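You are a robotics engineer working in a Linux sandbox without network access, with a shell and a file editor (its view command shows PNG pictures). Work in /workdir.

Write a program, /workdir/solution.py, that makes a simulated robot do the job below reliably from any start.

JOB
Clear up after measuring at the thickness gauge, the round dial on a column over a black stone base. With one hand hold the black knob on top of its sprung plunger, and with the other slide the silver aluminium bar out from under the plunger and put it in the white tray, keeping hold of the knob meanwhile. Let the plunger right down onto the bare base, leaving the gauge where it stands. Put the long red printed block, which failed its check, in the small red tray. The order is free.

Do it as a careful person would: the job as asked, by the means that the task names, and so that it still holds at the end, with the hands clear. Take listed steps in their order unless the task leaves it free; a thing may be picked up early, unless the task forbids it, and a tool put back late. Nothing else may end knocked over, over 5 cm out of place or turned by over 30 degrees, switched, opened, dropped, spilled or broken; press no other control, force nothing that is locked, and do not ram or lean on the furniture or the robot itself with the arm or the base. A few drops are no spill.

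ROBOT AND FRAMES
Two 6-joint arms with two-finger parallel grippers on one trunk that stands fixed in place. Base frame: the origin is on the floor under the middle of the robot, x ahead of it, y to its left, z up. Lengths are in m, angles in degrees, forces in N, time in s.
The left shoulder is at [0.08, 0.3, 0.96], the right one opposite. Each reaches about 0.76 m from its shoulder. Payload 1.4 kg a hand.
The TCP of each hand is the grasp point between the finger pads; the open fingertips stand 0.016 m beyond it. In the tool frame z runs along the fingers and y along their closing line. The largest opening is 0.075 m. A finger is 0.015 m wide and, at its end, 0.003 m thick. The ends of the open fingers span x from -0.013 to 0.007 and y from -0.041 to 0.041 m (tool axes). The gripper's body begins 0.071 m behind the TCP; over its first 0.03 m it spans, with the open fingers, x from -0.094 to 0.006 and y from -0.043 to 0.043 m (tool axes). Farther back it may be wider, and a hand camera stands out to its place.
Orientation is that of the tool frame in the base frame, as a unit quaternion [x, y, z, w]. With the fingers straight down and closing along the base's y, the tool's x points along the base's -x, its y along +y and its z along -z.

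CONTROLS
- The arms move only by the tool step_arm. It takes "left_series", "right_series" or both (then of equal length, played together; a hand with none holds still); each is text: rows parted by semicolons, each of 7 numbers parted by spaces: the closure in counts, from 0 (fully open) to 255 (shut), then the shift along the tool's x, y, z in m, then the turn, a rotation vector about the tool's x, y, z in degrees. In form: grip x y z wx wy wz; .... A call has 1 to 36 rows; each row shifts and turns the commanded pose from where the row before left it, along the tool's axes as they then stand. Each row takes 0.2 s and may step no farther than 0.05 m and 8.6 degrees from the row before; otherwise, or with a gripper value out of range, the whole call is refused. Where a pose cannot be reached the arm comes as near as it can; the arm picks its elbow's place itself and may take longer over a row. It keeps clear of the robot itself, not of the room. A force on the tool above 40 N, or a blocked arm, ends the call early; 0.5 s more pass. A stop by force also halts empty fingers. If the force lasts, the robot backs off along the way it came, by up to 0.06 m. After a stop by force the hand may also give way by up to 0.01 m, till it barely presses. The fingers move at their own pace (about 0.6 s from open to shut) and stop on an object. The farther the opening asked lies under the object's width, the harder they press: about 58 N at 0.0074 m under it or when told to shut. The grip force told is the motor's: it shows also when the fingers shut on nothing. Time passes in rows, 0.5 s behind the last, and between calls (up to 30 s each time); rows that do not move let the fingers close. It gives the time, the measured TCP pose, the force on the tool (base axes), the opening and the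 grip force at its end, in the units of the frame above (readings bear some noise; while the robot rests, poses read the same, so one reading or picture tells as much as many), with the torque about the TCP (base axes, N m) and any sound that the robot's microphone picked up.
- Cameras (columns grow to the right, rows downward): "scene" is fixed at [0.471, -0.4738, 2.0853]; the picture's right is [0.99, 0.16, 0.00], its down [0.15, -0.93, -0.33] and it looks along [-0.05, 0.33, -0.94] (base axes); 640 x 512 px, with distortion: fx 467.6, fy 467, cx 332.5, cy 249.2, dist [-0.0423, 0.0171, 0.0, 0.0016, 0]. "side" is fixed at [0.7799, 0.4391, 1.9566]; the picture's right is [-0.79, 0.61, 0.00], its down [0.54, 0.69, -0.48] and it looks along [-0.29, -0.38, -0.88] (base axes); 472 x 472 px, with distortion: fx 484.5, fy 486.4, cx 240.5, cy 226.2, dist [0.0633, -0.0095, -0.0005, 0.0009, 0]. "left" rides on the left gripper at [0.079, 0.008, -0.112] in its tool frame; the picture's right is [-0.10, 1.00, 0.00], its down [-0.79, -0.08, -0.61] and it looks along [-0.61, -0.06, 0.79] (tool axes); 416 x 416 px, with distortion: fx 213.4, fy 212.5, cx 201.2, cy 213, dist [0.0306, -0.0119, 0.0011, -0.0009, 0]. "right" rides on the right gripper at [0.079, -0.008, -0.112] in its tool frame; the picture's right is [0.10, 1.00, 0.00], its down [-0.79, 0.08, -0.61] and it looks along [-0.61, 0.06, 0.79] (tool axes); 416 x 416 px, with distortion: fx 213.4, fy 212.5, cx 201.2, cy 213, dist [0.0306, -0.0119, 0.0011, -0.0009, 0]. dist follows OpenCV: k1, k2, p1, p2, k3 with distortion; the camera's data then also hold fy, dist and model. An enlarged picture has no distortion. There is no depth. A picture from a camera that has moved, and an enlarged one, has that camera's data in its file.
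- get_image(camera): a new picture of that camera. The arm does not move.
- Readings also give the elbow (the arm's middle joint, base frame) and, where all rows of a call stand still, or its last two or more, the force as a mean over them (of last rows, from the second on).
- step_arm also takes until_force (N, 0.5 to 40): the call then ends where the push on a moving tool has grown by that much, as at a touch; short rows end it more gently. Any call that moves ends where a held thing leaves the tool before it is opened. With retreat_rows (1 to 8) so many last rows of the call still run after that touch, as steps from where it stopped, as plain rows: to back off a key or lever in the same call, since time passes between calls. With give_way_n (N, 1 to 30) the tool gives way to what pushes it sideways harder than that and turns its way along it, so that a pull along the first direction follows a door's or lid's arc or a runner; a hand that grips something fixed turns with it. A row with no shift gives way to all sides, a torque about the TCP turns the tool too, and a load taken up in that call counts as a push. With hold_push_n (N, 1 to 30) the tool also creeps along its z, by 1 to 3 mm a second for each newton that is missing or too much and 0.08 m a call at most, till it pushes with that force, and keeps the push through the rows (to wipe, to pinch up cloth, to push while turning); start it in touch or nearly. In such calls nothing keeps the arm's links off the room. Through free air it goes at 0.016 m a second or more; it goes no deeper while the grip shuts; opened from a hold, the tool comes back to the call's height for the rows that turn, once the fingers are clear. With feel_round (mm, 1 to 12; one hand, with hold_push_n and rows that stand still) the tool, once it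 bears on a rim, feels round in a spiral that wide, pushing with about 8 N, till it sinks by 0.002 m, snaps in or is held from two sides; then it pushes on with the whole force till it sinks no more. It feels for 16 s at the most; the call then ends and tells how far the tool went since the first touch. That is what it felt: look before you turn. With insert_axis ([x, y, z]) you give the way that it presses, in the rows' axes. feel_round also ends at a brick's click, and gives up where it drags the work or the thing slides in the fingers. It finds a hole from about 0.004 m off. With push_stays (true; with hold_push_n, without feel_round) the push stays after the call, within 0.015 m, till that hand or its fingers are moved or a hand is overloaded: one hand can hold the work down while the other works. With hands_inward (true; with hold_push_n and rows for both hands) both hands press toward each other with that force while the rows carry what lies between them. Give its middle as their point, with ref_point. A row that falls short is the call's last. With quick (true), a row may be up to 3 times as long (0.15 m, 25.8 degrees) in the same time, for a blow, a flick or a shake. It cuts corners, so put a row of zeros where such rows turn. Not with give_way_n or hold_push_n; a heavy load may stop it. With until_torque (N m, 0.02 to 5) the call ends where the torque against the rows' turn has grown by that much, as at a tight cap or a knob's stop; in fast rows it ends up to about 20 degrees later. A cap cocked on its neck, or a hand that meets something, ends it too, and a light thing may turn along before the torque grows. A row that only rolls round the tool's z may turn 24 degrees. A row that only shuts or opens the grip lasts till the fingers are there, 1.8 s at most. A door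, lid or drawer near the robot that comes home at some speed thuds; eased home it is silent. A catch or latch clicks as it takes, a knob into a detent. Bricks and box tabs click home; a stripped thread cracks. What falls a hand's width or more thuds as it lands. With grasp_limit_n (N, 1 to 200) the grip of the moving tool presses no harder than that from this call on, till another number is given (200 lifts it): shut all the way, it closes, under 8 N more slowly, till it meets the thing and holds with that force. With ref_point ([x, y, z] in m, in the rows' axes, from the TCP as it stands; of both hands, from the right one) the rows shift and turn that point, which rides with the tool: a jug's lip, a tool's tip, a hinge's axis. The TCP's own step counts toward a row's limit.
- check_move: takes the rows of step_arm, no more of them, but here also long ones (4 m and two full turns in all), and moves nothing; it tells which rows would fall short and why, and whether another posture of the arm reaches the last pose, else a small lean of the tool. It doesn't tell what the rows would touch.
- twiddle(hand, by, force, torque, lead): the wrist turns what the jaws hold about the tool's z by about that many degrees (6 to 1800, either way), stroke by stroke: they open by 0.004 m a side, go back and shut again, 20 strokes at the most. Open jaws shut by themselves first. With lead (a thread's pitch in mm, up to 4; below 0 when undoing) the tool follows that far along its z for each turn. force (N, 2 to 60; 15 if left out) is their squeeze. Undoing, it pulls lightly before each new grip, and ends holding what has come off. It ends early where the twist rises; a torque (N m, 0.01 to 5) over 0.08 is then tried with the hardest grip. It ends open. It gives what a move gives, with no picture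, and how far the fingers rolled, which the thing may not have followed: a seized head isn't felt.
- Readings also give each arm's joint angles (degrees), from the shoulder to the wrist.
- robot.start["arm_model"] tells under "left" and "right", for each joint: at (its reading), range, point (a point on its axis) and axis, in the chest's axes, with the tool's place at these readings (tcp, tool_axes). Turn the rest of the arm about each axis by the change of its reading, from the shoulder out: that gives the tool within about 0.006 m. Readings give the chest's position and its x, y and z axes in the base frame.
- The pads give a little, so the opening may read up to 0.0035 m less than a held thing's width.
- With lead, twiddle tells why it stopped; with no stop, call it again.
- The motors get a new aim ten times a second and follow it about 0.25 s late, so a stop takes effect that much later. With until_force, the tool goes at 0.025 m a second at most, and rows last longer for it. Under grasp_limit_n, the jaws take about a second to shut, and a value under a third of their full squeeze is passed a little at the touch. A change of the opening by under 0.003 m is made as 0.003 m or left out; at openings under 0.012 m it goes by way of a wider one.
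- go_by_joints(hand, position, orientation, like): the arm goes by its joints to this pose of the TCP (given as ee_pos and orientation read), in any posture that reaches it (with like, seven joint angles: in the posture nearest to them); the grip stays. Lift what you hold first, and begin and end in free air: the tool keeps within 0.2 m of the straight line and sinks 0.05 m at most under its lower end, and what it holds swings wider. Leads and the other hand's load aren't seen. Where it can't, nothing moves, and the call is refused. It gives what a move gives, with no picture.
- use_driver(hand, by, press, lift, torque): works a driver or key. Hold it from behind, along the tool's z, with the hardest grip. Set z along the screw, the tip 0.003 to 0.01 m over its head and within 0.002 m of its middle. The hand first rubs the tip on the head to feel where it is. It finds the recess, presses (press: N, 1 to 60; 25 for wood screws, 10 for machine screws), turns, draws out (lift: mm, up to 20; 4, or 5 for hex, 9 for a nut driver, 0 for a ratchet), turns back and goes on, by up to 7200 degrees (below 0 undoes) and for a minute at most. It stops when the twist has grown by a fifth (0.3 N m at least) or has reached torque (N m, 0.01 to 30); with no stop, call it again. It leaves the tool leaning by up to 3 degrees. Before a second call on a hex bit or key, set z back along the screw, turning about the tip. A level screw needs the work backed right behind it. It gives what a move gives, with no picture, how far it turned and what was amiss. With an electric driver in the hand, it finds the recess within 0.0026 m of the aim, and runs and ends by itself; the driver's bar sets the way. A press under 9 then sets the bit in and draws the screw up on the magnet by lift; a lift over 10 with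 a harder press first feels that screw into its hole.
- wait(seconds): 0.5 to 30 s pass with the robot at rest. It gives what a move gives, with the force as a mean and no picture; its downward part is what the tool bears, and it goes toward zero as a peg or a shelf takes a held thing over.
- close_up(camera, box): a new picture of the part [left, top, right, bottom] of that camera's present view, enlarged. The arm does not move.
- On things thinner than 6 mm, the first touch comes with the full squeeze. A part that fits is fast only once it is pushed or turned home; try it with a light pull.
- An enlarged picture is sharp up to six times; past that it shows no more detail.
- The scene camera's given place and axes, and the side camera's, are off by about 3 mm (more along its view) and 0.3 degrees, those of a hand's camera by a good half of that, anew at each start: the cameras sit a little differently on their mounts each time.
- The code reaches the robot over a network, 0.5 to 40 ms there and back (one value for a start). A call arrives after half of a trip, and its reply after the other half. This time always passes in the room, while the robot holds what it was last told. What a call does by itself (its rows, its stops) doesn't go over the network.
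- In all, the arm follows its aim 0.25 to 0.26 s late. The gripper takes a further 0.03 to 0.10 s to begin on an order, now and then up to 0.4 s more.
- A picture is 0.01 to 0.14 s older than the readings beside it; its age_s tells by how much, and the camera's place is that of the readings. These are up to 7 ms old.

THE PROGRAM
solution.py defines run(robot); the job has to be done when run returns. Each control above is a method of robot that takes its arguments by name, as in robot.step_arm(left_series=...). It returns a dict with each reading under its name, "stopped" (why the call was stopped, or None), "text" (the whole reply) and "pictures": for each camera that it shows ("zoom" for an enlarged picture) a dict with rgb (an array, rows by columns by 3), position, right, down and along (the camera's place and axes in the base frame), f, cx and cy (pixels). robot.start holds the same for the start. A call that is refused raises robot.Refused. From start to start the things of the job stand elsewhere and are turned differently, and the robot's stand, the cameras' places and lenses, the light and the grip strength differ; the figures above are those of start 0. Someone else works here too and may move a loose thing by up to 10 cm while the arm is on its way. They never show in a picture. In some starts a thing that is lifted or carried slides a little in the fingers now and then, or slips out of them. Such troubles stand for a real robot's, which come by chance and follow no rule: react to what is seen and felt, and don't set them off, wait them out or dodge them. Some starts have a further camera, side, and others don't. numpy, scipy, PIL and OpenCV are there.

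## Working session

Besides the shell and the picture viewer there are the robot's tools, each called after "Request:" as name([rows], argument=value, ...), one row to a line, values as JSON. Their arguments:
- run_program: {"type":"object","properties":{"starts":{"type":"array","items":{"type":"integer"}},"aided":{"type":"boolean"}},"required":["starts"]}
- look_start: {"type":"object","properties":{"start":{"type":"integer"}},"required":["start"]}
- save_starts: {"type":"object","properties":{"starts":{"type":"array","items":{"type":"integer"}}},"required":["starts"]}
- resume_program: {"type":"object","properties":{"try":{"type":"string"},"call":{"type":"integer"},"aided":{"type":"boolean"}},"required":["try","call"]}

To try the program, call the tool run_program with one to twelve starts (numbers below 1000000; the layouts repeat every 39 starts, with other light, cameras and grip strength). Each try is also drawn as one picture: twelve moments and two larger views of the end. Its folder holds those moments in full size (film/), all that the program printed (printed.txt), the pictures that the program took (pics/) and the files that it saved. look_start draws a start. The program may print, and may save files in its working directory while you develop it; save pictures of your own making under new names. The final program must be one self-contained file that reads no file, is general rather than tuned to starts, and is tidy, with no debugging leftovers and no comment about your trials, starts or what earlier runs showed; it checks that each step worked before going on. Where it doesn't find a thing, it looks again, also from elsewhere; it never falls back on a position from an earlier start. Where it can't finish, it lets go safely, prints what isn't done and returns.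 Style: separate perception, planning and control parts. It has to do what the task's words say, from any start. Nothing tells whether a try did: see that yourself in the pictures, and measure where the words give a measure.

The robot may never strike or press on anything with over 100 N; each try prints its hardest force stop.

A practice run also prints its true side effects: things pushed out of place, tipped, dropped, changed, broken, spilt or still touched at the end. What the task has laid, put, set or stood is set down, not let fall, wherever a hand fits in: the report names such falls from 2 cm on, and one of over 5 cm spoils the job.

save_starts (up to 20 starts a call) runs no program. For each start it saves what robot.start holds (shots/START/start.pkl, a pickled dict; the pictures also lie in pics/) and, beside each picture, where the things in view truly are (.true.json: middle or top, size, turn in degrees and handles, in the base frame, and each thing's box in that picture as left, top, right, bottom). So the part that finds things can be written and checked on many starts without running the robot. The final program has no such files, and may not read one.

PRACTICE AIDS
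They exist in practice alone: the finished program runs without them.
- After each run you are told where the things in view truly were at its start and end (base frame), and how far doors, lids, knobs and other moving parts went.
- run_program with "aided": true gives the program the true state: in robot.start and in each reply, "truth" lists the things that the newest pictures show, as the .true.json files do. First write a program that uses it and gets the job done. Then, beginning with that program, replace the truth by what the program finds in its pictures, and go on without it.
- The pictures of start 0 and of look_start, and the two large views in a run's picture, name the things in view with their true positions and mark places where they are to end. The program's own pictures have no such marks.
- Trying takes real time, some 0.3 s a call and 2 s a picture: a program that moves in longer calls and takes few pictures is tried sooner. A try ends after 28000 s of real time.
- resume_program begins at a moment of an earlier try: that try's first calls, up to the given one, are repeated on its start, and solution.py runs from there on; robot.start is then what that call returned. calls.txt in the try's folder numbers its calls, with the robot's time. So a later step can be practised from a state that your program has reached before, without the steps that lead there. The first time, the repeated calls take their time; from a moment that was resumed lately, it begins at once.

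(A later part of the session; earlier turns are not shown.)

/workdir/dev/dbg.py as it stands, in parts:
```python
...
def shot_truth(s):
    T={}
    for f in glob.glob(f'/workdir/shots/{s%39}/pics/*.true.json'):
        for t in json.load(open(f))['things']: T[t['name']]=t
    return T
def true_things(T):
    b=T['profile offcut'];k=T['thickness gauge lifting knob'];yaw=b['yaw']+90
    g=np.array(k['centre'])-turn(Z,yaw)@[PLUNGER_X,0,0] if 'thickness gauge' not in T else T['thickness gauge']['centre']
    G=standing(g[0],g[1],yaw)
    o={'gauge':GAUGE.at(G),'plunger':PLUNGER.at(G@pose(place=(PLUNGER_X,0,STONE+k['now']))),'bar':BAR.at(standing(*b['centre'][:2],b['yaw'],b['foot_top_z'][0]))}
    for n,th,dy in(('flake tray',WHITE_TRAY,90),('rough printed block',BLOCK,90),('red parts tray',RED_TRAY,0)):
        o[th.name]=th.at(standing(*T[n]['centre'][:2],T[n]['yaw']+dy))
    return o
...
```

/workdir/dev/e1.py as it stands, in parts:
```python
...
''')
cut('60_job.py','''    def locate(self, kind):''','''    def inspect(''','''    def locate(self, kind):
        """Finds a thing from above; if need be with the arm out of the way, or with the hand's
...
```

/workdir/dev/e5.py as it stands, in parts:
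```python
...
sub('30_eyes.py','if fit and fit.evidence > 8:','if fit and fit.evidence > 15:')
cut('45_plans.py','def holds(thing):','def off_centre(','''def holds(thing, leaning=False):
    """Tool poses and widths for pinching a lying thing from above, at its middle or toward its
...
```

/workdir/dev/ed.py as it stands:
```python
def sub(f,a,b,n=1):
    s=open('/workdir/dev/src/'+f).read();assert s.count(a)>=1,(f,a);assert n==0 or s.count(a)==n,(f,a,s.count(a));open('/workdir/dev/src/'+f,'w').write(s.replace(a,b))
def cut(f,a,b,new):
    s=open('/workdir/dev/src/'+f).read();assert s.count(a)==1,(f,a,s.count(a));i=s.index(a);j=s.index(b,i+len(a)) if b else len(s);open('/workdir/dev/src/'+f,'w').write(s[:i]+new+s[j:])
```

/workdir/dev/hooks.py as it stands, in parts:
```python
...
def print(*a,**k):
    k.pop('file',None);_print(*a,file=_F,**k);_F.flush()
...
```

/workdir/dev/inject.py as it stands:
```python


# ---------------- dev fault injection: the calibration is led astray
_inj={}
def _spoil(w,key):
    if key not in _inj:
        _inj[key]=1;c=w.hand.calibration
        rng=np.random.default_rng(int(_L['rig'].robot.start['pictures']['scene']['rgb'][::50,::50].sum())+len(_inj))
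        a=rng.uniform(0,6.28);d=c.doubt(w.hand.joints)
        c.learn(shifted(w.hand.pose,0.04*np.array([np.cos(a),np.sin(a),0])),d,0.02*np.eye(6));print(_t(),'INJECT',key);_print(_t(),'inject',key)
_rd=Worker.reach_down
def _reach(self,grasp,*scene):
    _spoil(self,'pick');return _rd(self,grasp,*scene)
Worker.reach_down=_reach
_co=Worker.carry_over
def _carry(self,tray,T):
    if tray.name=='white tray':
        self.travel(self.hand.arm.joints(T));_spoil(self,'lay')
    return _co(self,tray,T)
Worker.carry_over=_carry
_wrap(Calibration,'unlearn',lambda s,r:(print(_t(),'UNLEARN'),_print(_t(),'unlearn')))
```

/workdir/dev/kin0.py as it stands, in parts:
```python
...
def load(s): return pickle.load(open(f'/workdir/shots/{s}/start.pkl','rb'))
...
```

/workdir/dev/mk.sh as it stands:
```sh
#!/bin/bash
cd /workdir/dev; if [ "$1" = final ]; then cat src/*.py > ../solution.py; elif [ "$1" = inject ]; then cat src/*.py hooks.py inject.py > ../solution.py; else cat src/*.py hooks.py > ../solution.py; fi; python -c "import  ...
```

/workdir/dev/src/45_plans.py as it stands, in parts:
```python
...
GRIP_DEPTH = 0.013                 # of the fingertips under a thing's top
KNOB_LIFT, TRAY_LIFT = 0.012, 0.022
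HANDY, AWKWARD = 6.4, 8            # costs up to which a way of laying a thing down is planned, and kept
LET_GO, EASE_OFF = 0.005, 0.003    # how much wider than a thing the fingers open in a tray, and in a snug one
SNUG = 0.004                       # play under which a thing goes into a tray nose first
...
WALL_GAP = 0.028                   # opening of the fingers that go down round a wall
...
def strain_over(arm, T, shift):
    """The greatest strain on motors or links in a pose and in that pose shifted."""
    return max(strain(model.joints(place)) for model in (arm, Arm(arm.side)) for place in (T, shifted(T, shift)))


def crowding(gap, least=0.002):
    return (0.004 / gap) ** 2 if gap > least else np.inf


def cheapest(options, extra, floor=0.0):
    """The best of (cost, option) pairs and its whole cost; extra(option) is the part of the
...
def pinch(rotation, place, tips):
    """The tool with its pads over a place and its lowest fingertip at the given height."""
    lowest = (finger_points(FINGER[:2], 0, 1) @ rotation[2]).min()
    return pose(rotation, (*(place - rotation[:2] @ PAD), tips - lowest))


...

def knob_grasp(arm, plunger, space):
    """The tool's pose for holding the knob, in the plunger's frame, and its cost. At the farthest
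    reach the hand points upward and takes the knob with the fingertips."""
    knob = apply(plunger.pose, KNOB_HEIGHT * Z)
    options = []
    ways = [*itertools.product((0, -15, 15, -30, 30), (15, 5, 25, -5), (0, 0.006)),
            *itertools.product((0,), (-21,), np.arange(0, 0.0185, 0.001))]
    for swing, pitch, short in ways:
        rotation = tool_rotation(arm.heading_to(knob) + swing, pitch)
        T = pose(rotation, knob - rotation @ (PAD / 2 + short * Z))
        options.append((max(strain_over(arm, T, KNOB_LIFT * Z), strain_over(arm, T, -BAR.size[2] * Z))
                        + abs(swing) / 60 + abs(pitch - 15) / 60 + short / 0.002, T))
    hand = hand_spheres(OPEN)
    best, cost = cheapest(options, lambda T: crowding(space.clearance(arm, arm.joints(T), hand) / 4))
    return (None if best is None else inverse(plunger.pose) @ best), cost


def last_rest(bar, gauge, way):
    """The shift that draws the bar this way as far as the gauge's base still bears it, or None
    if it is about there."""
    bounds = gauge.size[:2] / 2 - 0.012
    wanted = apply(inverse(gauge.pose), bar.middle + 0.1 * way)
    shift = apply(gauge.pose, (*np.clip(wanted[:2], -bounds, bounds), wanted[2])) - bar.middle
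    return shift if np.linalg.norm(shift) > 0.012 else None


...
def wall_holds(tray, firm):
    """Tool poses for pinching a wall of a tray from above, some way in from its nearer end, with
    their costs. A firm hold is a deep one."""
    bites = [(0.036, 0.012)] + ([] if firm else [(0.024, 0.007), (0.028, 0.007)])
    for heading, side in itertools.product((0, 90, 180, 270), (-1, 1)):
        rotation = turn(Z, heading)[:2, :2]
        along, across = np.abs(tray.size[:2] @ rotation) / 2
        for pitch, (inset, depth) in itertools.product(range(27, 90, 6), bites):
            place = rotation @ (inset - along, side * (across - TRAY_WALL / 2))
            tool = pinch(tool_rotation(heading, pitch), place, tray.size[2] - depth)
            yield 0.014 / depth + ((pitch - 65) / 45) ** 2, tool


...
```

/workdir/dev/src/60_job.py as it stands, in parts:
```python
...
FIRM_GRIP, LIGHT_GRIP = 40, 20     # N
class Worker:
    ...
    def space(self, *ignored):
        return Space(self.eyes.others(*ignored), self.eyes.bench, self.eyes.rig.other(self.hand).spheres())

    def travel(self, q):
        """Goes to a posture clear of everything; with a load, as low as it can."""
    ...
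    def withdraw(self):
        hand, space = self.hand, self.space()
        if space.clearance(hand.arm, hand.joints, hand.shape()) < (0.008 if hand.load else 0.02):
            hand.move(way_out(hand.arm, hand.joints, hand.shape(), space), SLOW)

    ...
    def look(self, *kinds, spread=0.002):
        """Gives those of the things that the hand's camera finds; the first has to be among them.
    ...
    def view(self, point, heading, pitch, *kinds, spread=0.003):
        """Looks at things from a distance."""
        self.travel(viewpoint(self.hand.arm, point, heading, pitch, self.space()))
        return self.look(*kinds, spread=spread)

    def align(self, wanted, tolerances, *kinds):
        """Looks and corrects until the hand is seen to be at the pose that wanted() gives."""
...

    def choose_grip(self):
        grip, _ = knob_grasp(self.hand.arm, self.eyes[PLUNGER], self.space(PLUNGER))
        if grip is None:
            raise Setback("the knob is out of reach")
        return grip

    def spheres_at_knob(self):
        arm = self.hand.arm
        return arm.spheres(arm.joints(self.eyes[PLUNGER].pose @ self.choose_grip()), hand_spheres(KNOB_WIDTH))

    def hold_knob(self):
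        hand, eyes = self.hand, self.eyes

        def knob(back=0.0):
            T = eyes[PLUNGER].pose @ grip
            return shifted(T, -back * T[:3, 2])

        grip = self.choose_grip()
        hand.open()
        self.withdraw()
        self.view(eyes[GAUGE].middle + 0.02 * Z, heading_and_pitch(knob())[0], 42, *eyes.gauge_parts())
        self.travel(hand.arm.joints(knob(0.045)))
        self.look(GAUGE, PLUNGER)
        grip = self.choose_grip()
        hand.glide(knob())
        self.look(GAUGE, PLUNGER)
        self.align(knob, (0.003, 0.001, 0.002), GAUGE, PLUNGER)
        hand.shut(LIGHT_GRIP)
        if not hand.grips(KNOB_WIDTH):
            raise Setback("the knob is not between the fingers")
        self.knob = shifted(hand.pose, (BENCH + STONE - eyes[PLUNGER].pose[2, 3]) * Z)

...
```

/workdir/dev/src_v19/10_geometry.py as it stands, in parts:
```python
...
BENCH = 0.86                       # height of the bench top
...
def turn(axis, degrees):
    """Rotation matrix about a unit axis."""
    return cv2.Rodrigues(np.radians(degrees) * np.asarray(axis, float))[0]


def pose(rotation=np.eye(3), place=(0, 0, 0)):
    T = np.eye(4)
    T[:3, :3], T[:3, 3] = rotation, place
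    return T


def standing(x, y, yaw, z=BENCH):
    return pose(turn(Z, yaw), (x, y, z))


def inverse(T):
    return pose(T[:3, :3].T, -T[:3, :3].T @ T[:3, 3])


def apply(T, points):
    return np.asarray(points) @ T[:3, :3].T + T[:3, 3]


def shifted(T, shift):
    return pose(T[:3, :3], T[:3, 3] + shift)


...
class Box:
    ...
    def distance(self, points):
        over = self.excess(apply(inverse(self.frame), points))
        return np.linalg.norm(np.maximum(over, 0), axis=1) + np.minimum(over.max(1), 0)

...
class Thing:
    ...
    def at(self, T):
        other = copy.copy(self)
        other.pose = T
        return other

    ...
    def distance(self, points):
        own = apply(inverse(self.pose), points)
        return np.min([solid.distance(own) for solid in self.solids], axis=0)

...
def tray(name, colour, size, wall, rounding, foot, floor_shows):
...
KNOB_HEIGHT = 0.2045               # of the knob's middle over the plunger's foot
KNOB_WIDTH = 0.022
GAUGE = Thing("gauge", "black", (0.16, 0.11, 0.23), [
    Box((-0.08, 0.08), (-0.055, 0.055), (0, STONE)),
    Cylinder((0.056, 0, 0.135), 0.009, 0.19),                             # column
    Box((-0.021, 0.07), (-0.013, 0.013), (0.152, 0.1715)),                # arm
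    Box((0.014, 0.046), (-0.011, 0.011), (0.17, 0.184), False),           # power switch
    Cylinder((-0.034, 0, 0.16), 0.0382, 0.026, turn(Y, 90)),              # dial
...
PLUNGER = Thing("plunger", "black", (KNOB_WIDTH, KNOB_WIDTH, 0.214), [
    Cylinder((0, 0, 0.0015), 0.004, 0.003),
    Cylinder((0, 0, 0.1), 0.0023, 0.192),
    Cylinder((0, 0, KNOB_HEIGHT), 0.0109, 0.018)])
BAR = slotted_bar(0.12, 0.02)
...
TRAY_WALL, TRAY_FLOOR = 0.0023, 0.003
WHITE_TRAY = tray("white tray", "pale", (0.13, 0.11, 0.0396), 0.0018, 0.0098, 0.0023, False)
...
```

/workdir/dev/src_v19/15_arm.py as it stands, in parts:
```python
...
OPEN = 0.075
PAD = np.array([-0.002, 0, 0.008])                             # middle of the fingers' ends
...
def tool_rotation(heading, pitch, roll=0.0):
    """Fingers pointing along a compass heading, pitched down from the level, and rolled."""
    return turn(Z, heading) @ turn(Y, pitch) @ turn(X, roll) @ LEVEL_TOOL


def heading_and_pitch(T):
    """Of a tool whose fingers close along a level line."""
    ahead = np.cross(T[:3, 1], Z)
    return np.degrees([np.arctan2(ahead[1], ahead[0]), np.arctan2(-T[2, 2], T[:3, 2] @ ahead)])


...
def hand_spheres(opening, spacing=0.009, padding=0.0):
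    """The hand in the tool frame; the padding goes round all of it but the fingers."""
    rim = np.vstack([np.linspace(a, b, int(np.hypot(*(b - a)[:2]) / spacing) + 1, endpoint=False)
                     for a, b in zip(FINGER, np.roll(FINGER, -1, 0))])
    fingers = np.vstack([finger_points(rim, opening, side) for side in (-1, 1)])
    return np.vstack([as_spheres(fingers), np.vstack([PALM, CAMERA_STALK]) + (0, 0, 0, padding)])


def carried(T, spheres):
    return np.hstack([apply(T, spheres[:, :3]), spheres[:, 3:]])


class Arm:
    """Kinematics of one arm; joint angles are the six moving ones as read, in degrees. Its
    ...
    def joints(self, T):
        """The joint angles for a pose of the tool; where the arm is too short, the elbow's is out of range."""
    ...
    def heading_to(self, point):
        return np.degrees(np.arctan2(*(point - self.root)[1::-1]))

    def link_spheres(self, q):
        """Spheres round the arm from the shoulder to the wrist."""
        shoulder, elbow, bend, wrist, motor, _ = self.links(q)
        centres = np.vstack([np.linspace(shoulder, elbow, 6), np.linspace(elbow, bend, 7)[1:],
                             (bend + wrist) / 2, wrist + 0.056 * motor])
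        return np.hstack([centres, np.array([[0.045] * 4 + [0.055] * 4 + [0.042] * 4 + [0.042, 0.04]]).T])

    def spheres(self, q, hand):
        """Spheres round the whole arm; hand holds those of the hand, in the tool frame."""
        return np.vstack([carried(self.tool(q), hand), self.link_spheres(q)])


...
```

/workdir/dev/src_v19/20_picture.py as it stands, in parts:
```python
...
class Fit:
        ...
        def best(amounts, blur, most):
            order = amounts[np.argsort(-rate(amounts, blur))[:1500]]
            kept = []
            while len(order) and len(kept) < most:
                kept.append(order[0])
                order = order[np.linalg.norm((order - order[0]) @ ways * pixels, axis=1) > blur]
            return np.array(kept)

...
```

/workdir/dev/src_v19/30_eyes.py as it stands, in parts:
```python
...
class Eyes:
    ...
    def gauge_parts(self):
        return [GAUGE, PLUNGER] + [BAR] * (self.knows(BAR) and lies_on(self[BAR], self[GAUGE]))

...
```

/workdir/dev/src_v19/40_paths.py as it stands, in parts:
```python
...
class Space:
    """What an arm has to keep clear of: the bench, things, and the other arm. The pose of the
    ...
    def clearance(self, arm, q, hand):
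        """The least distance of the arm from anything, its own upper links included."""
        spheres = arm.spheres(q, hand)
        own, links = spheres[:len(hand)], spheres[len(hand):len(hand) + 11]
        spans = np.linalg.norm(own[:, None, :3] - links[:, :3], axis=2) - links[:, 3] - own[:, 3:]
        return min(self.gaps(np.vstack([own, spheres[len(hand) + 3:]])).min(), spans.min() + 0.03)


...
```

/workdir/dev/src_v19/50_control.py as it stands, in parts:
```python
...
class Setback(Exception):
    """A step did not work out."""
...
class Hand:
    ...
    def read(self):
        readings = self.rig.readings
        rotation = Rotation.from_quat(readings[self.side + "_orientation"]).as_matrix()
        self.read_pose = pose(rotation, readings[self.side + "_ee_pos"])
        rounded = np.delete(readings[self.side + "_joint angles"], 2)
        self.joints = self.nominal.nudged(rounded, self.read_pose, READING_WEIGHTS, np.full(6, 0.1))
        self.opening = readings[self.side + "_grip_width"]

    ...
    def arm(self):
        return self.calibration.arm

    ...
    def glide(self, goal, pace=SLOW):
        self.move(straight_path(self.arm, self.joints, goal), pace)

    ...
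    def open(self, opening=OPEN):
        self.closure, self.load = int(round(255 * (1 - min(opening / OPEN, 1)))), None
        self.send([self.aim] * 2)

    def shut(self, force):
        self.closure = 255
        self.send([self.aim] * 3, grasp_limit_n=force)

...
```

```bash
cd /workdir/dev; export OMP_NUM_THREADS=1; cat > /tmp/q6.py <<'EOF'
from dbg import *
hand=hand_spheres(WALL_GAP,0.003,0.003);tray=WHITE_TRAY.at(standing(0,0,0))
for heading in(0,90):
  rotation = turn(Z, heading)[:2, :2]
  along, across = np.abs(tray.size[:2] @ rotation) / 2
  for inset,depth in((0.036,0.012),(0.032,0.012),(0.03,0.011),(0.028,0.01)):
    for pitch in(24,27,30,33):
        place = rotation @ (inset - along, (across - TRAY_WALL / 2))
        tool = pinch(tool_rotation(heading, pitch), place, tray.size[2] - depth)
        S=carried(tray.pose@tool,hand);g=tray.distance(S[:,:3])-S[:,3];k=g.argmin()
        print(heading,inset,depth,pitch,'%.1f'%(1e3*g[k]),(1e3*hand[k]).round(),'bench %.1f'%(1e3*(S[:,2]-S[:,3]-BENCH).min()))
EOF
PYTHONPATH=.:$PYTHONPATH python /tmp/q6.py
```

```text
0 0.036 0.012 24 2.4 [  9. -14. -25.   0.] bench -11.6
0 0.036 0.012 27 4.0 [  9. -14. -22.   0.] bench -3.1
0 0.036 0.012 30 5.8 [  9. -14. -22.   0.] bench 5.4
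0 0.036 0.012 33 7.5 [  9. -14. -22.   0.] bench 13.9
0 0.032 0.012 24 0.7 [  9. -14. -20.   0.] bench -11.6
0 0.032 0.012 27 2.5 [  9. -14. -20.   0.] bench -3.1
0 0.032 0.012 30 4.2 [  8. -14. -18.   0.] bench 5.4
0 0.032 0.012 33 5.5 [  8. -14. -18.   0.] bench 13.9
0 0.03 0.011 24 1.0 [  8. -14. -18.   0.] bench -10.6
0 0.03 0.011 27 2.5 [  8. -14. -18.   0.] bench -2.1
0 0.03 0.011 30 4.1 [  8. -14. -18.   0.] bench 6.4
0 0.03 0.011 33 5.5 [  8. -14. -15.   0.] bench 14.9
0 0.028 0.01 24 1.4 [  8. -14. -15.   0.] bench -9.6
0 0.028 0.01 27 2.6 [  8. -14. -15.   0.] bench -1.1
0 0.028 0.01 30 4.1 [  8. -14. -15.   0.] bench 7.4
0 0.028 0.01 33 5.4 [  8. -14. -12.   0.] bench 15.9
90 0.036 0.012 24 2.4 [  9. -14. -25.   0.] bench -11.6
90 0.036 0.012 27 4.0 [  9. -14. -22.   0.] bench -3.1
90 0.036 0.012 30 5.8 [  9. -28. -22.   0.] bench 5.4
90 0.036 0.012 33 7.5 [  9. -14. -22.   0.] bench 13.9
90 0.032 0.012 24 0.7 [  9. -14. -20.   0.] bench -11.6
90 0.032 0.012 27 2.5 [  9. -14. -20.   0.] bench -3.1
90 0.032 0.012 30 4.2 [  8. -14. -18.   0.] bench 5.4
90 0.032 0.012 33 5.5 [  8. -14. -18.   0.] bench 13.9
90 0.03 0.011 24 1.0 [  8. -14. -18.   0.] bench -10.6
90 0.03 0.011 27 2.5 [  8. -14. -18.   0.] bench -2.1
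90 0.03 0.011 30 4.1 [  8. -14. -18.   0.] bench 6.4
90 0.03 0.011 33 5.5 [  8. -24. -15.   0.] bench 14.9
90 0.028 0.01 24 1.4 [  8. -14. -15.   0.] bench -9.6
90 0.028 0.01 27 2.6 [  8. -14. -15.   0.] bench -1.1
90 0.028 0.01 30 4.1 [  8. -24. -15.   0.] bench 7.4
90 0.028 0.01 33 5.4 [  8. -14. -12.   0.] bench 15.9
```

```bash
cd /workdir/dev; export OMP_NUM_THREADS=1; python - <<'EOF'
from ed import *
cut('45_plans.py','def knob_grasp(','def last_rest(','''def knob_pose(arm, plunger, rotation):
    """The pose of the tool, turned as given, for holding the knob, and its cost. It stays as far
    short of the knob as the arm needs for working the plunger."""
    knob = apply(plunger.pose, KNOB_HEIGHT * Z)
    options = [(short / 0.004 + (short / 0.008) ** 4, pose(rotation, knob - rotation @ (PAD / 2 + short * Z)))
               for short in np.arange(0, 0.028, 0.001)]
    return cheapest(options, lambda T: max(strain_over(arm, T, KNOB_LIFT * Z), strain_over(arm, T, -BAR.size[2] * Z)))


def knob_grasp(arm, plunger, space):
    """The best pose of the tool for holding the knob, and its cost. At the farthest reach the
    hand points upward and takes the knob with the fingertips."""
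    options, hand = [], hand_spheres(OPEN)
    for swing, pitch in [*itertools.product((0, -15, 15, -30, 30), (15, 5, 25, -5)), (0, -21)]:
        T, cost = knob_pose(arm, plunger, tool_rotation(arm.heading_to(plunger.middle) + swing, pitch))
        options.append((cost + abs(swing) / 60 + abs(pitch - 15) / 60, T))
    return cheapest(options, lambda T: crowding(space.clearance(arm, arm.joints(T), hand) / 4))


''')
sub('45_plans.py','itertools.product(range(27, 90, 6), bites)','itertools.product((27, 30, *range(33, 90, 6)), bites)')
sub('45_plans.py','''KNOB_LIFT, TRAY_LIFT = 0.012, 0.022
''','''KNOB_LIFT, TRAY_LIFT = 0.012, 0.022
KNOB_REACH = 0.022                 # farthest that the knob's middle may lie beyond the TCP and still be held
''')
cut('60_job.py','    def choose_grip(self):','        hand.shut(LIGHT_GRIP)','''    def choose_grip(self):
        grip, _ = knob_grasp(self.hand.arm, self.eyes[PLUNGER], self.space(PLUNGER))
        if grip is None:
            raise Setback("the knob is out of reach")
        return grip

    def spheres_at_knob(self):
        return self.hand.arm.spheres(self.hand.arm.joints(self.choose_grip()), hand_spheres(KNOB_WIDTH))

    def hold_knob(self):
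        hand, eyes, grip = self.hand, self.eyes, self.choose_grip()

        def knob(back=0.0):
            T, _ = knob_pose(hand.arm, eyes[PLUNGER], grip[:3, :3])
            if T is None:
                raise Setback("the knob is out of reach")
            return shifted(T, -back * T[:3, 2])

        hand.open()
        self.withdraw()
        self.view(eyes[GAUGE].middle + 0.02 * Z, heading_and_pitch(grip)[0], 42, *eyes.gauge_parts())
        self.travel(hand.arm.joints(knob(0.045)))
        self.look(GAUGE, PLUNGER)
        hand.glide(knob())
        self.look(GAUGE, PLUNGER)
        self.align(knob, (0.003, 0.001, 0.002), GAUGE, PLUNGER)
        if apply(inverse(hand.pose) @ eyes[PLUNGER].pose, KNOB_HEIGHT * Z)[2] > KNOB_REACH:
            raise Setback("the fingertips do not get round the knob")
''')
EOF
sed -i 's/print(s,.knob %.1f.%c,heading_and_pitch(o\[.plunger.\].pose@grip).round()/print(s,"knob %.1f"%c,apply(inverse(grip)@o["plunger"].pose,KNOB_HEIGHT*Z).round(4),heading_and_pitch(grip).round()/; s/H.joints(o\[.plunger.\].pose@grip)/H.joints(grip)/' /tmp/far.py
cat > /tmp/k.py <<'EOF'
from dbg import *
old={};exec(''.join(open(f).read() for f in sorted(glob.glob('/workdir/dev/src_v18/*.py'))),old)
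for s in range(39):
    o=true_things(shot_truth(s));g=o['gauge'];bench=g.pose@pose(place=-GAUGE.size[0]/2*X);o.pop('block')
    S=Space([t for n,t in o.items() if n!='plunger'],bench);row=[]
    for side in('left','right'):
        A=Arm(side);t=time.time();T,c=knob_grasp(A,o['plunger'],S);dt=time.time()-t;G,c0=old['knob_grasp'](A,o['plunger'],S)
        f=lambda T,c:'-' if T is None else '%.1f hp%s z%.0f'%(c,heading_and_pitch(T).round(),1e3*apply(inverse(T)@o['plunger'].pose,KNOB_HEIGHT*Z)[2])
        a,b=f(T,c),f(None if G is None else o['plunger'].pose@G,c0)
        if a!=b: row.append(f'{side}: {a} | was {b} ({dt:.1f}s)')
    if row: print(s,*row,sep='   ')
EOF
PYTHONPATH=.:$PYTHONPATH python /tmp/k.py; PYTHONPATH=.:$PYTHONPATH python /tmp/far.py 10 30
```

```text
4   left: 113.1 hp[-52. -21.] z29 | was - (0.2s)
10   left: 19.6 hp[-54. -21.] z19 | was - (0.2s)
30   left: 4.5 hp[-47. -21.] z11 | was - (0.2s)
32   left: 113.1 hp[-52. -21.] z29 | was - (0.2s)
10 knob 19.6 [-0.001  0.     0.019] [-54. -21.] extr 1.7 place inf linkgap None
    near_places 96 0 inf None 7s
    far_places 6 6 2.8 (array([ 0.488, -0.551]), array([ 0.185, -0.174,  0.   ])) 17s
30 knob 4.5 [-0.001  0.     0.011] [-47. -21.] extr 1.6 place inf linkgap None
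    near_places 24 0 inf None 2s
    far_places 11 11 3.3 (array([ 0.506, -0.498]), array([ 0.16 , -0.224,  0.   ])) 25s
```

```bash
cd /workdir/dev; ./mk.sh
```

```text
2733 ../solution.py
```

Request:
run_program(starts=[556,595], aided=true)

```text
start 556: the program ran to its end; ended at 180 s after 150 calls; force stops 0; side effects: none; picture: runs/031_start556/film.png
truly, at the start (base frame, m): thickness gauge lifting knob middle [0.514, -0.33, 1.087], slid to 0.0195 (shut 0.0, open 0.04); profile offcut middle [0.525, -0.327, 0.91], turned -135.0 degrees; flake tray middle [0.774, -0.243, 0.88], turned -105.0 degrees; rough printed block middle [0.342, -0.53, 0.872], turned -74.0 degrees; red parts tray middle [0.387, -0.694, 0.873], turned 164.0 degrees; thickness gauge zero button middle [0.502, -0.319, 1.003], slid to -0.0 (shut 0.0, open 0.003); thickness gauge middle [0.537, -0.354, 0.975], turned -135.0 degrees; thickness gauge power switch middle [0.558, -0.374, 1.037], turned to -12.0 degrees (shut -12.0, open 12.0); assembly bench fittings drawer middle [0.69, -0.365, 0.745], slid to 0.0 (shut 0.0, open 0.33); printed knob middle [0.587, -0.615, 0.871], turned -135.0 degrees
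truly, at the end (base frame, m): thickness gauge lifting knob middle [0.514, -0.33, 1.087], slid to 0.0195 (shut 0.0, open 0.04); profile offcut middle [0.525, -0.327, 0.91], turned -135.0 degrees; flake tray middle [0.773, -0.248, 0.88], turned -105.0 degrees; rough printed block middle [0.391, -0.695, 0.876], turned -109.0 degrees; red parts tray middle [0.39, -0.695, 0.873], turned 161.0 degrees; thickness gauge zero button middle [0.502, -0.319, 1.003], slid to -0.0 (shut 0.0, open 0.003); thickness gauge power switch middle [0.558, -0.375, 1.037], turned to -12.0 degrees (shut -12.0, open 12.0); thickness gauge middle [0.537, -0.354, 0.975], turned -135.0 degrees; printed knob middle [0.587, -0.615, 0.871], turned -135.0 degrees
truly, parts that move: thickness gauge lifting knob slides from 0 (shut) to 40 (open) mm: 19.5 at the start, 19.5 to 28.4 on the way, 19.5 at the end; thickness gauge zero button slides from 0 (shut) to 3 (open) mm: -0 at the start, -0 to -0 on the way, -0 at the end; thickness gauge power switch turns from -12 (shut) to 12 (open) degrees: -12 at the start, -12 to -12 on the way, -12 at the end; assembly bench fittings drawer slides from 0 (shut) to 330 (open) mm: 0 at the start, 0 to 0 on the way, 0 at the end; assembly bench prints drawer slides from 0 (shut) to 330 (open) mm: 0 at the start, 0 to 0 on the way, 0 at the end; tag printer print button slides from 0 (shut) to 3 (open) mm: -0 at the start, -0 to -0 on the way, -0 at the end; tag printer power switch turns from -12 (shut) to 12 (open) degrees: -12 at the start, -12 to -12 on the way, -12 at the end; first printed roller bearing slides from 0 (shut) to 6 (open) mm: 0 at the start, 0 to 0 on the way, 0 at the end
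 153.1 the right arm has no free way
 157.1 the knob is out of reach
 160.7 the knob is out of reach
 160.7 the knob is out of reach
 160.7 the knob is out of reach
 160.7 the knob is out of reach
 160.7 the knob is out of reach
 160.7 the knob is out of reach
 160.7 the knob is out of reach
 160.7 the knob is out of reach
NOT DONE putting the bar in the white tray the knob is out of reach

start 595: the program ran to its end; ended at 138 s after 103 calls; force stops 0; side effects: none; picture: runs/031_start595/film.png
truly, at the start (base frame, m): thickness gauge lifting knob middle [0.514, -0.33, 1.087], slid to 0.0195 (shut 0.0, open 0.04); profile offcut middle [0.525, -0.327, 0.91], turned -135.0 degrees; flake tray middle [0.774, -0.243, 0.88], turned -105.0 degrees; rough printed block middle [0.342, -0.53, 0.872], turned -74.0 degrees; red parts tray middle [0.387, -0.694, 0.873], turned 164.0 degrees; thickness gauge zero button middle [0.502, -0.319, 1.003], slid to -0.0 (shut 0.0, open 0.003); thickness gauge middle [0.537, -0.354, 0.975], turned -135.0 degrees; thickness gauge power switch middle [0.558, -0.374, 1.037], turned to -12.0 degrees (shut -12.0, open 12.0); assembly bench fittings drawer middle [0.69, -0.365, 0.745], slid to 0.0 (shut 0.0, open 0.33); printed knob middle [0.587, -0.615, 0.871], turned -135.0 degrees
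truly, at the end (base frame, m): thickness gauge lifting knob middle [0.514, -0.33, 1.087], slid to 0.0195 (shut 0.0, open 0.04); profile offcut middle [0.525, -0.327, 0.91], turned -135.0 degrees; flake tray middle [0.773, -0.247, 0.88], turned -105.0 degrees; rough printed block middle [0.39, -0.697, 0.876], turned -109.0 degrees; red parts tray middle [0.391, -0.694, 0.873], turned 161.0 degrees; thickness gauge zero button middle [0.502, -0.319, 1.003], slid to -0.0 (shut 0.0, open 0.003); thickness gauge power switch middle [0.558, -0.374, 1.037], turned to -12.0 degrees (shut -12.0, open 12.0); thickness gauge middle [0.537, -0.354, 0.975], turned -135.0 degrees; printed knob middle [0.587, -0.615, 0.871], turned -135.0 degrees
truly, parts that move: thickness gauge lifting knob slides from 0 (shut) to 40 (open) mm: 19.5 at the start, 19.5 to 22.6 on the way, 19.5 at the end; thickness gauge zero button slides from 0 (shut) to 3 (open) mm: -0 at the start, -0 to -0 on the way, -0 at the end; thickness gauge power switch turns from -12 (shut) to 12 (open) degrees: -12 at the start, -12 to -12 on the way, -12 at the end; assembly bench fittings drawer slides from 0 (shut) to 330 (open) mm: 0 at the start, 0 to 0 on the way, 0 at the end; assembly bench prints drawer slides from 0 (shut) to 330 (open) mm: 0 at the start, 0 to 0 on the way, 0 at the end; tag printer print button slides from 0 (shut) to 3 (open) mm: -0 at the start, -0 to -0 on the way, -0 at the end; tag printer power switch turns from -12 (shut) to 12 (open) degrees: -12 at the start, -12 to -12 on the way, -12 at the end; first printed roller bearing slides from 0 (shut) to 6 (open) mm: 0 at the start, 0 to 0 on the way, 0 at the end
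 114.9 the right arm has no free way
 118.3 the knob is out of reach
 121.3 the knob is out of reach
 121.3 the knob is out of reach
 121.3 the knob is out of reach
 121.3 the knob is out of reach
 121.3 the knob is out of reach
 121.3 the knob is out of reach
 121.3 the knob is out of reach
 121.3 the knob is out of reach
NOT DONE putting the bar in the white tray the knob is out of reach
```

```bash
cd /workdir/dev; for s in 556 595; do echo == $s; awk '/spheres_at_knob/{f=1} f' ../runs/031_start$s/log.txt | grep -v "examine\|locate\|recover" | cut -c1-210 | uniq | head -75; done
```

```text
== 556
  51.2 spheres_at_knob l 
  51.2 choose_grip l 
  51.2    plan end_grasp w20 o40 hp[ 0. 28.] x-48 c1.1
  51.2    plan end_grasp w20 o40 hp[ 0. 38.] x-16 c0.5
  51.2    plan end_grasp w20 o40 hp[ 0. 34.] x-48 c4.2
  51.2    plan end_grasp w20 o40 hp[ 0. 38.] x-16 c0.5
  51.2    plan end_grasp w20 o49 hp[-17.  26.] x-48 c5.6
  51.2    plan end_grasp w20 o40 hp[ 0. 38.] x-12 c0.4
  51.2    plan end_grasp w20 o40 hp[ 0. 28.] x-48 c1.1
  51.2    plan end_grasp w20 o40 hp[ 0. 38.] x-16 c0.5
  51.2 move_tray r white tray
  82.3    open r [] 74.8 0.1
  84.3 view r white tray
  96.2   look#25 r white tray 1 [0.66] [328] corr [3.1 2.4 3.7] [-0.8 -0.9  0.4] own [-0.2 -0.3  0.1]
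  96.2 reach_down r white tray
  98.7    open r ['28.0'] 27.8 0.1
 100.5   look#26 r white tray 1 [0.68] [327] corr [-3.2  1.4  1.4] [-0.1  0.4 -0.1] own [ 0.5 -0.2  0.4]
 100.5 align r white tray
 102.6    creep r 2 len 13 off [7.5 4.9] F [-5.3, 0.5, 0.5]
 106.5    settle r 4 [-0.4 -5.  -2.2] -> [ 0.5 -0.5  1.4] 0.8
 106.5   look#27 r white tray 1 [0.72] [337] corr [ 4.3 -0.4 -2.1] [ 0.2 -0.2  0.2] own [-0.9  0.1 -0.2]
 114.1    settle r 8 [-4.8  0.1  3.5] -> [-3.2  1.   2.1] 1.4
 114.1   look#28 r white tray 1 [0.74] [334] corr [ 0.5 -0.2 -0.6] [ 0.1 -0.  -0. ] own [-0.3  0.1  0. ]
 121.8    settle r 8 [-4.   1.3  2.6] -> [-2.4  1.4 -0.1] 1.3
 121.8   look#29 r white tray 1 [0.74] [347] corr [ 0.9 -0.7  0.1] [ 0.   0.2 -0. ] own [-0.8  0.2 -0.1]
 129.4    settle r 8 [-4.1  2.2 -0.1] -> [-1.9 -0.9 -1.5] 1.7
 129.4   look#30 r white tray 1 [0.75] [359] corr [ 0.1 -0.3  0.4] [ 0. -0. -0.] own [-0.   0.1  0. ]
 137.2    settle r 8 [-2.  -0.4 -2. ] -> [-2.5 -0.4 -1.9] 1.4
 137.2   look#31 r white tray 1 [0.73] [353] corr [-0.   0.4 -0.2] [0.1 0.1 0. ] own [-0.  -0.1  0.1]
 145.1    settle r 8 [-2.5 -0.9 -1.7] -> [-1.4 -0.5 -1.1] 1.8
 145.1   look#32 r white tray 1 [0.76] [358] corr [-0.   0.2  0.5] [-0.  -0.1 -0. ] own [ 0.2 -0.1  0.1]
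 145.1 descend r 
 147.2    settle r 1 [-1.4 -0.1 -3.3] -> [ 0.4  0.4 -1.1] 0.4
 147.2    creep r 2 len 6 off [1.2 0.6] F [9.5, 2.1, 0.5]
 148.1    creep r 1 len 7 off [1.3] F [14.6, 1.9, 1.1]
 149.9    settle r 1 [1.4 3.4 2.6] -> [-0.8  4.1 -1.1] 1.2
 149.9    creep r 2 len 6 off [3.9 3.9] F [4.1, 0.3, 0.0]
 150.9    creep r 1 len 8 off [2.2] F [10.8, 0.4, 0.7]
 150.9 take r white tray
 153.1    grip r (40,) 2.2 35.1
 153.1 lift_tray_to r 
 153.1 SETBACK the right arm has no free way
 154.8    open r ['20.0'] 20.3 0.1
 157.1 spheres_at_knob l 
 157.1 choose_grip l 
 157.1 SETBACK the knob is out of reach
 160.7 spheres_at_knob l 
 160.7 choose_grip l 
 160.7 SETBACK the knob is out of reach
 160.7 spheres_at_knob l 
 160.7 choose_grip l 
 160.7 SETBACK the knob is out of reach
 160.7 spheres_at_knob l 
 160.7 choose_grip l 
 160.7 SETBACK the knob is out of reach
 160.7 spheres_at_knob l 
 160.7 choose_grip l 
 160.7 SETBACK the knob is out of reach
 160.7 spheres_at_knob l 
 160.7 choose_grip l 
 160.7 SETBACK the knob is out of reach
 160.7 spheres_at_knob l 
 160.7 choose_grip l 
 160.7 SETBACK the knob is out of reach
 160.7 spheres_at_knob l 
 160.7 choose_grip l 
 160.7 SETBACK the knob is out of reach
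 160.7 spheres_at_knob l 
 160.7 choose_grip l 
 160.7 SETBACK the knob is out of reach
Not done: putting the bar in the white tray, because the knob is out of reach.
 160.7 stand_down l 
 160.7 stand_down r 
 160.7 park l 
 175.3 park r 
== 595
  51.7 spheres_at_knob l 
  51.7 choose_grip l 
  51.7    plan end_grasp w20 o40 hp[ 0. 28.] x-48 c1.1
  51.7    plan end_grasp w20 o40 hp[ 0. 38.] x-16 c0.5
  51.7    plan end_grasp w20 o49 hp[-17.  26.] x-48 c4.9
  51.7    plan end_grasp w20 o40 hp[ 0. 38.] x-12 c0.4
  51.7    plan end_grasp w20 o58 hp[-29.  22.] x-48 c7.4
  51.7    plan end_grasp w20 o40 hp[ 0. 38.] x-12 c0.3
  51.7    plan end_grasp w20 o40 hp[ 0. 28.] x-48 c1.1
  51.7    plan end_grasp w20 o40 hp[ 0. 38.] x-16 c0.5
  51.7 move_tray r white tray
  86.1    open r [] 75.0 0.1
  88.1 view r white tray
  98.7   look#25 r white tray 1 [0.67] [327] corr [-0.4  0.5  2.9] [-1.2 -0.4  0.1] own [ 0.1 -0.2  0.2]
  98.7 reach_down r white tray
 101.2    open r ['28.0'] 27.6 0.0
 102.9   look#26 r white tray 1 [0.74] [331] corr [0.9 0.3 0.2] [ 0.1  0.2 -0.1] own [-0.2 -0.   0.1]
 102.9 align r white tray
 104.1    creep r 1 len 7 off [1.5] F [3.3, 0.5, 0.4]
 107.8    settle r 4 [-1.7 -1.4 -4.1] -> [-1.1 -0.4 -1.5] 0.7
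 107.8   look#27 r white tray 1 [0.76] [339] corr [-0.2  0.4 -0.7] [0.  0.1 0.2] own [ 0.  -0.1 -0.1]
 107.8 descend r 
 109.9    settle r 1 [-1.7 -0.5 -3. ] -> [-0.2 -0.5 -1.8] 0.6
 109.9    creep r 2 len 6 off [1.6 0.5] F [8.6, 0.8, 1.0]
 110.8    creep r 1 len 8 off [2.4] F [1.2, -0.4, 2.3]
 111.7    creep r 1 len 6 off [1.7] F [-0.4, 0.9, 1.7]
 112.6    creep r 1 len 4 off [0.3] F [-1.3, 0.3, 2.1]
 112.6 take r white tray
 114.9    grip r (40,) 2.2 35.0
 114.9 lift_tray_to r 
 114.9 SETBACK the right arm has no free way
 116.1    open r ['20.0'] 20.1 0.0
 118.3 spheres_at_knob l 
 118.3 choose_grip l 
 118.3 SETBACK the knob is out of reach
 121.3 spheres_at_knob l 
 121.3 choose_grip l 
 121.3 SETBACK the knob is out of reach
 121.3 spheres_at_knob l 
 121.3 choose_grip l 
 121.3 SETBACK the knob is out of reach
 121.3 spheres_at_knob l 
 121.3 choose_grip l 
 121.3 SETBACK the knob is out of reach
 121.3 spheres_at_knob l 
 121.3 choose_grip l 
 121.3 SETBACK the knob is out of reach
 121.3 spheres_at_knob l 
 121.3 choose_grip l 
 121.3 SETBACK the knob is out of reach
 121.3 spheres_at_knob l 
 121.3 choose_grip l 
 121.3 SETBACK the knob is out of reach
 121.3 spheres_at_knob l 
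 121.3 choose_grip l 
 121.3 SETBACK the knob is out of reach
 121.3 spheres_at_knob l 
 121.3 choose_grip l 
 121.3 SETBACK the knob is out of reach
Not done: putting the bar in the white tray, because the knob is out of reach.
 121.3 stand_down l 
 121.3 stand_down r 
 121.3 park l 
 133.2 park r 
real 460 s, cpu 69
```

View /workdir/runs/031_start556/film.png

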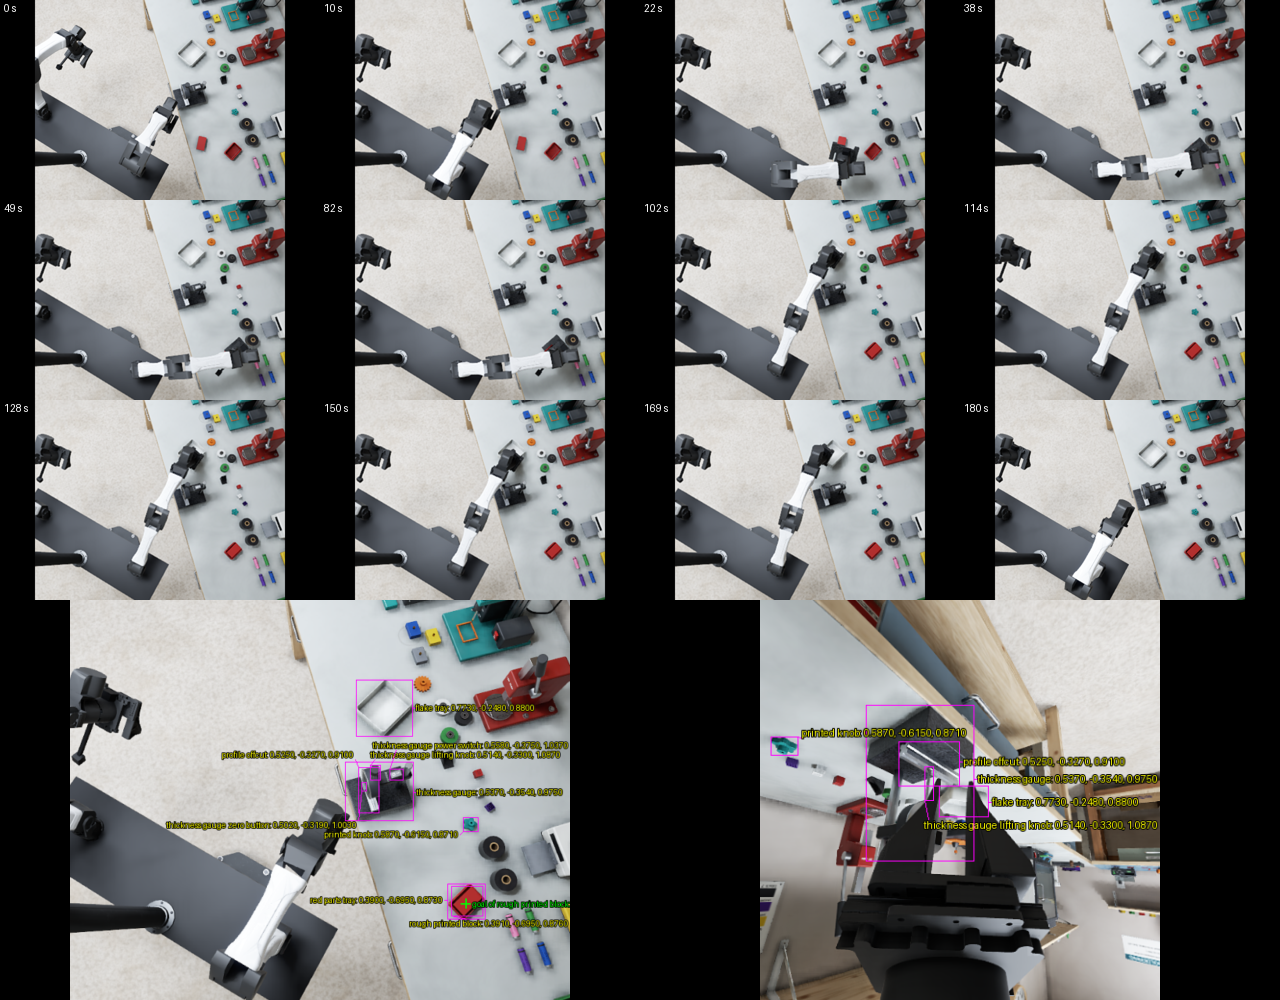

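```bash
cd /workdir/dev; export OMP_NUM_THREADS=1; cat > /tmp/lg.py <<'EOF'
from dbg import *
import re
rows=[]
for d in sorted(glob.glob('/workdir/runs/0*')):
    n,s=map(int,re.findall(r'(\d+)_start(\d+)',d)[0])
    if n<int(sys.argv[1]) or not os.path.exists(d+'/log.pkl'): continue
    o=true_things(shot_truth(s));things=[o['gauge'],o['plunger']]
    F=pickle.load(open(d+'/log.pkl','rb'))['follow'];best=(9,)
    for side,t,post,q,*_ in F:
        A=Arm(side)
        for p in [q,*post[::2]]:
            S=A.link_spheres(p)[3:]
            g=np.array([th.distance(S[:,:3])-S[:,3] for th in things])
            if g.min()<best[0]: best=(g.min(),side,t,things[g.min(1).argmin()].name,g.min(0).argmin()+3)
    rows.append((best[0],os.path.basename(d),s%39,*best[1:]))
print(len(rows),'runs; layouts',len({r[2] for r in rows}))
for r in sorted(rows)[:26]: print('%.1f'%(1e3*r[0]),*r[1:])
EOF
PYTHONPATH=.:$PYTHONPATH timeout 560 python /tmp/lg.py 15
```

```text
64 runs; layouts 31
-3.3 027_start498 30 right 132.8 gauge 13
-1.5 031_start556 10 right 150.9 gauge 10
-0.4 027_start537 30 right 252.1 gauge 13
0.4 031_start595 10 right 112.6 gauge 10
22.5 019_start436 7 right 78.7 gauge 9
29.9 019_start397 7 right 110.6 plunger 10
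30.4 015_start266 32 right 79.9 gauge 13
31.5 028_start498 30 right 4.3 gauge 13
31.5 029_start498 30 right 4.3 gauge 13
31.6 026_start498 30 right 4.3 gauge 13
31.7 029_start576 30 right 4.3 gauge 13
32.6 026_start537 30 right 4.3 gauge 13
32.6 028_start537 30 right 4.3 gauge 13
32.6 018_start420 30 right 4.3 gauge 13
33.3 015_start241 7 right 413.0 plunger 10
33.9 018_start397 7 right 1183.5 plunger 10
33.9 019_start461 32 right 80.8 gauge 13
38.9 024_start469 1 right 71.4 gauge 13
41.1 018_start422 32 right 66.7 plunger 13
49.9 030_start556 10 right 4.3 gauge 13
49.9 018_start400 10 right 4.3 gauge 13
49.9 019_start400 10 right 4.4 gauge 13
50.5 030_start517 10 right 4.3 gauge 13
53.2 017_start302 29 left 234.6 gauge 13
63.5 017_start307 34 left 272.8 plunger 13
70.1 016_start299 26 right 18.4 plunger 13
```

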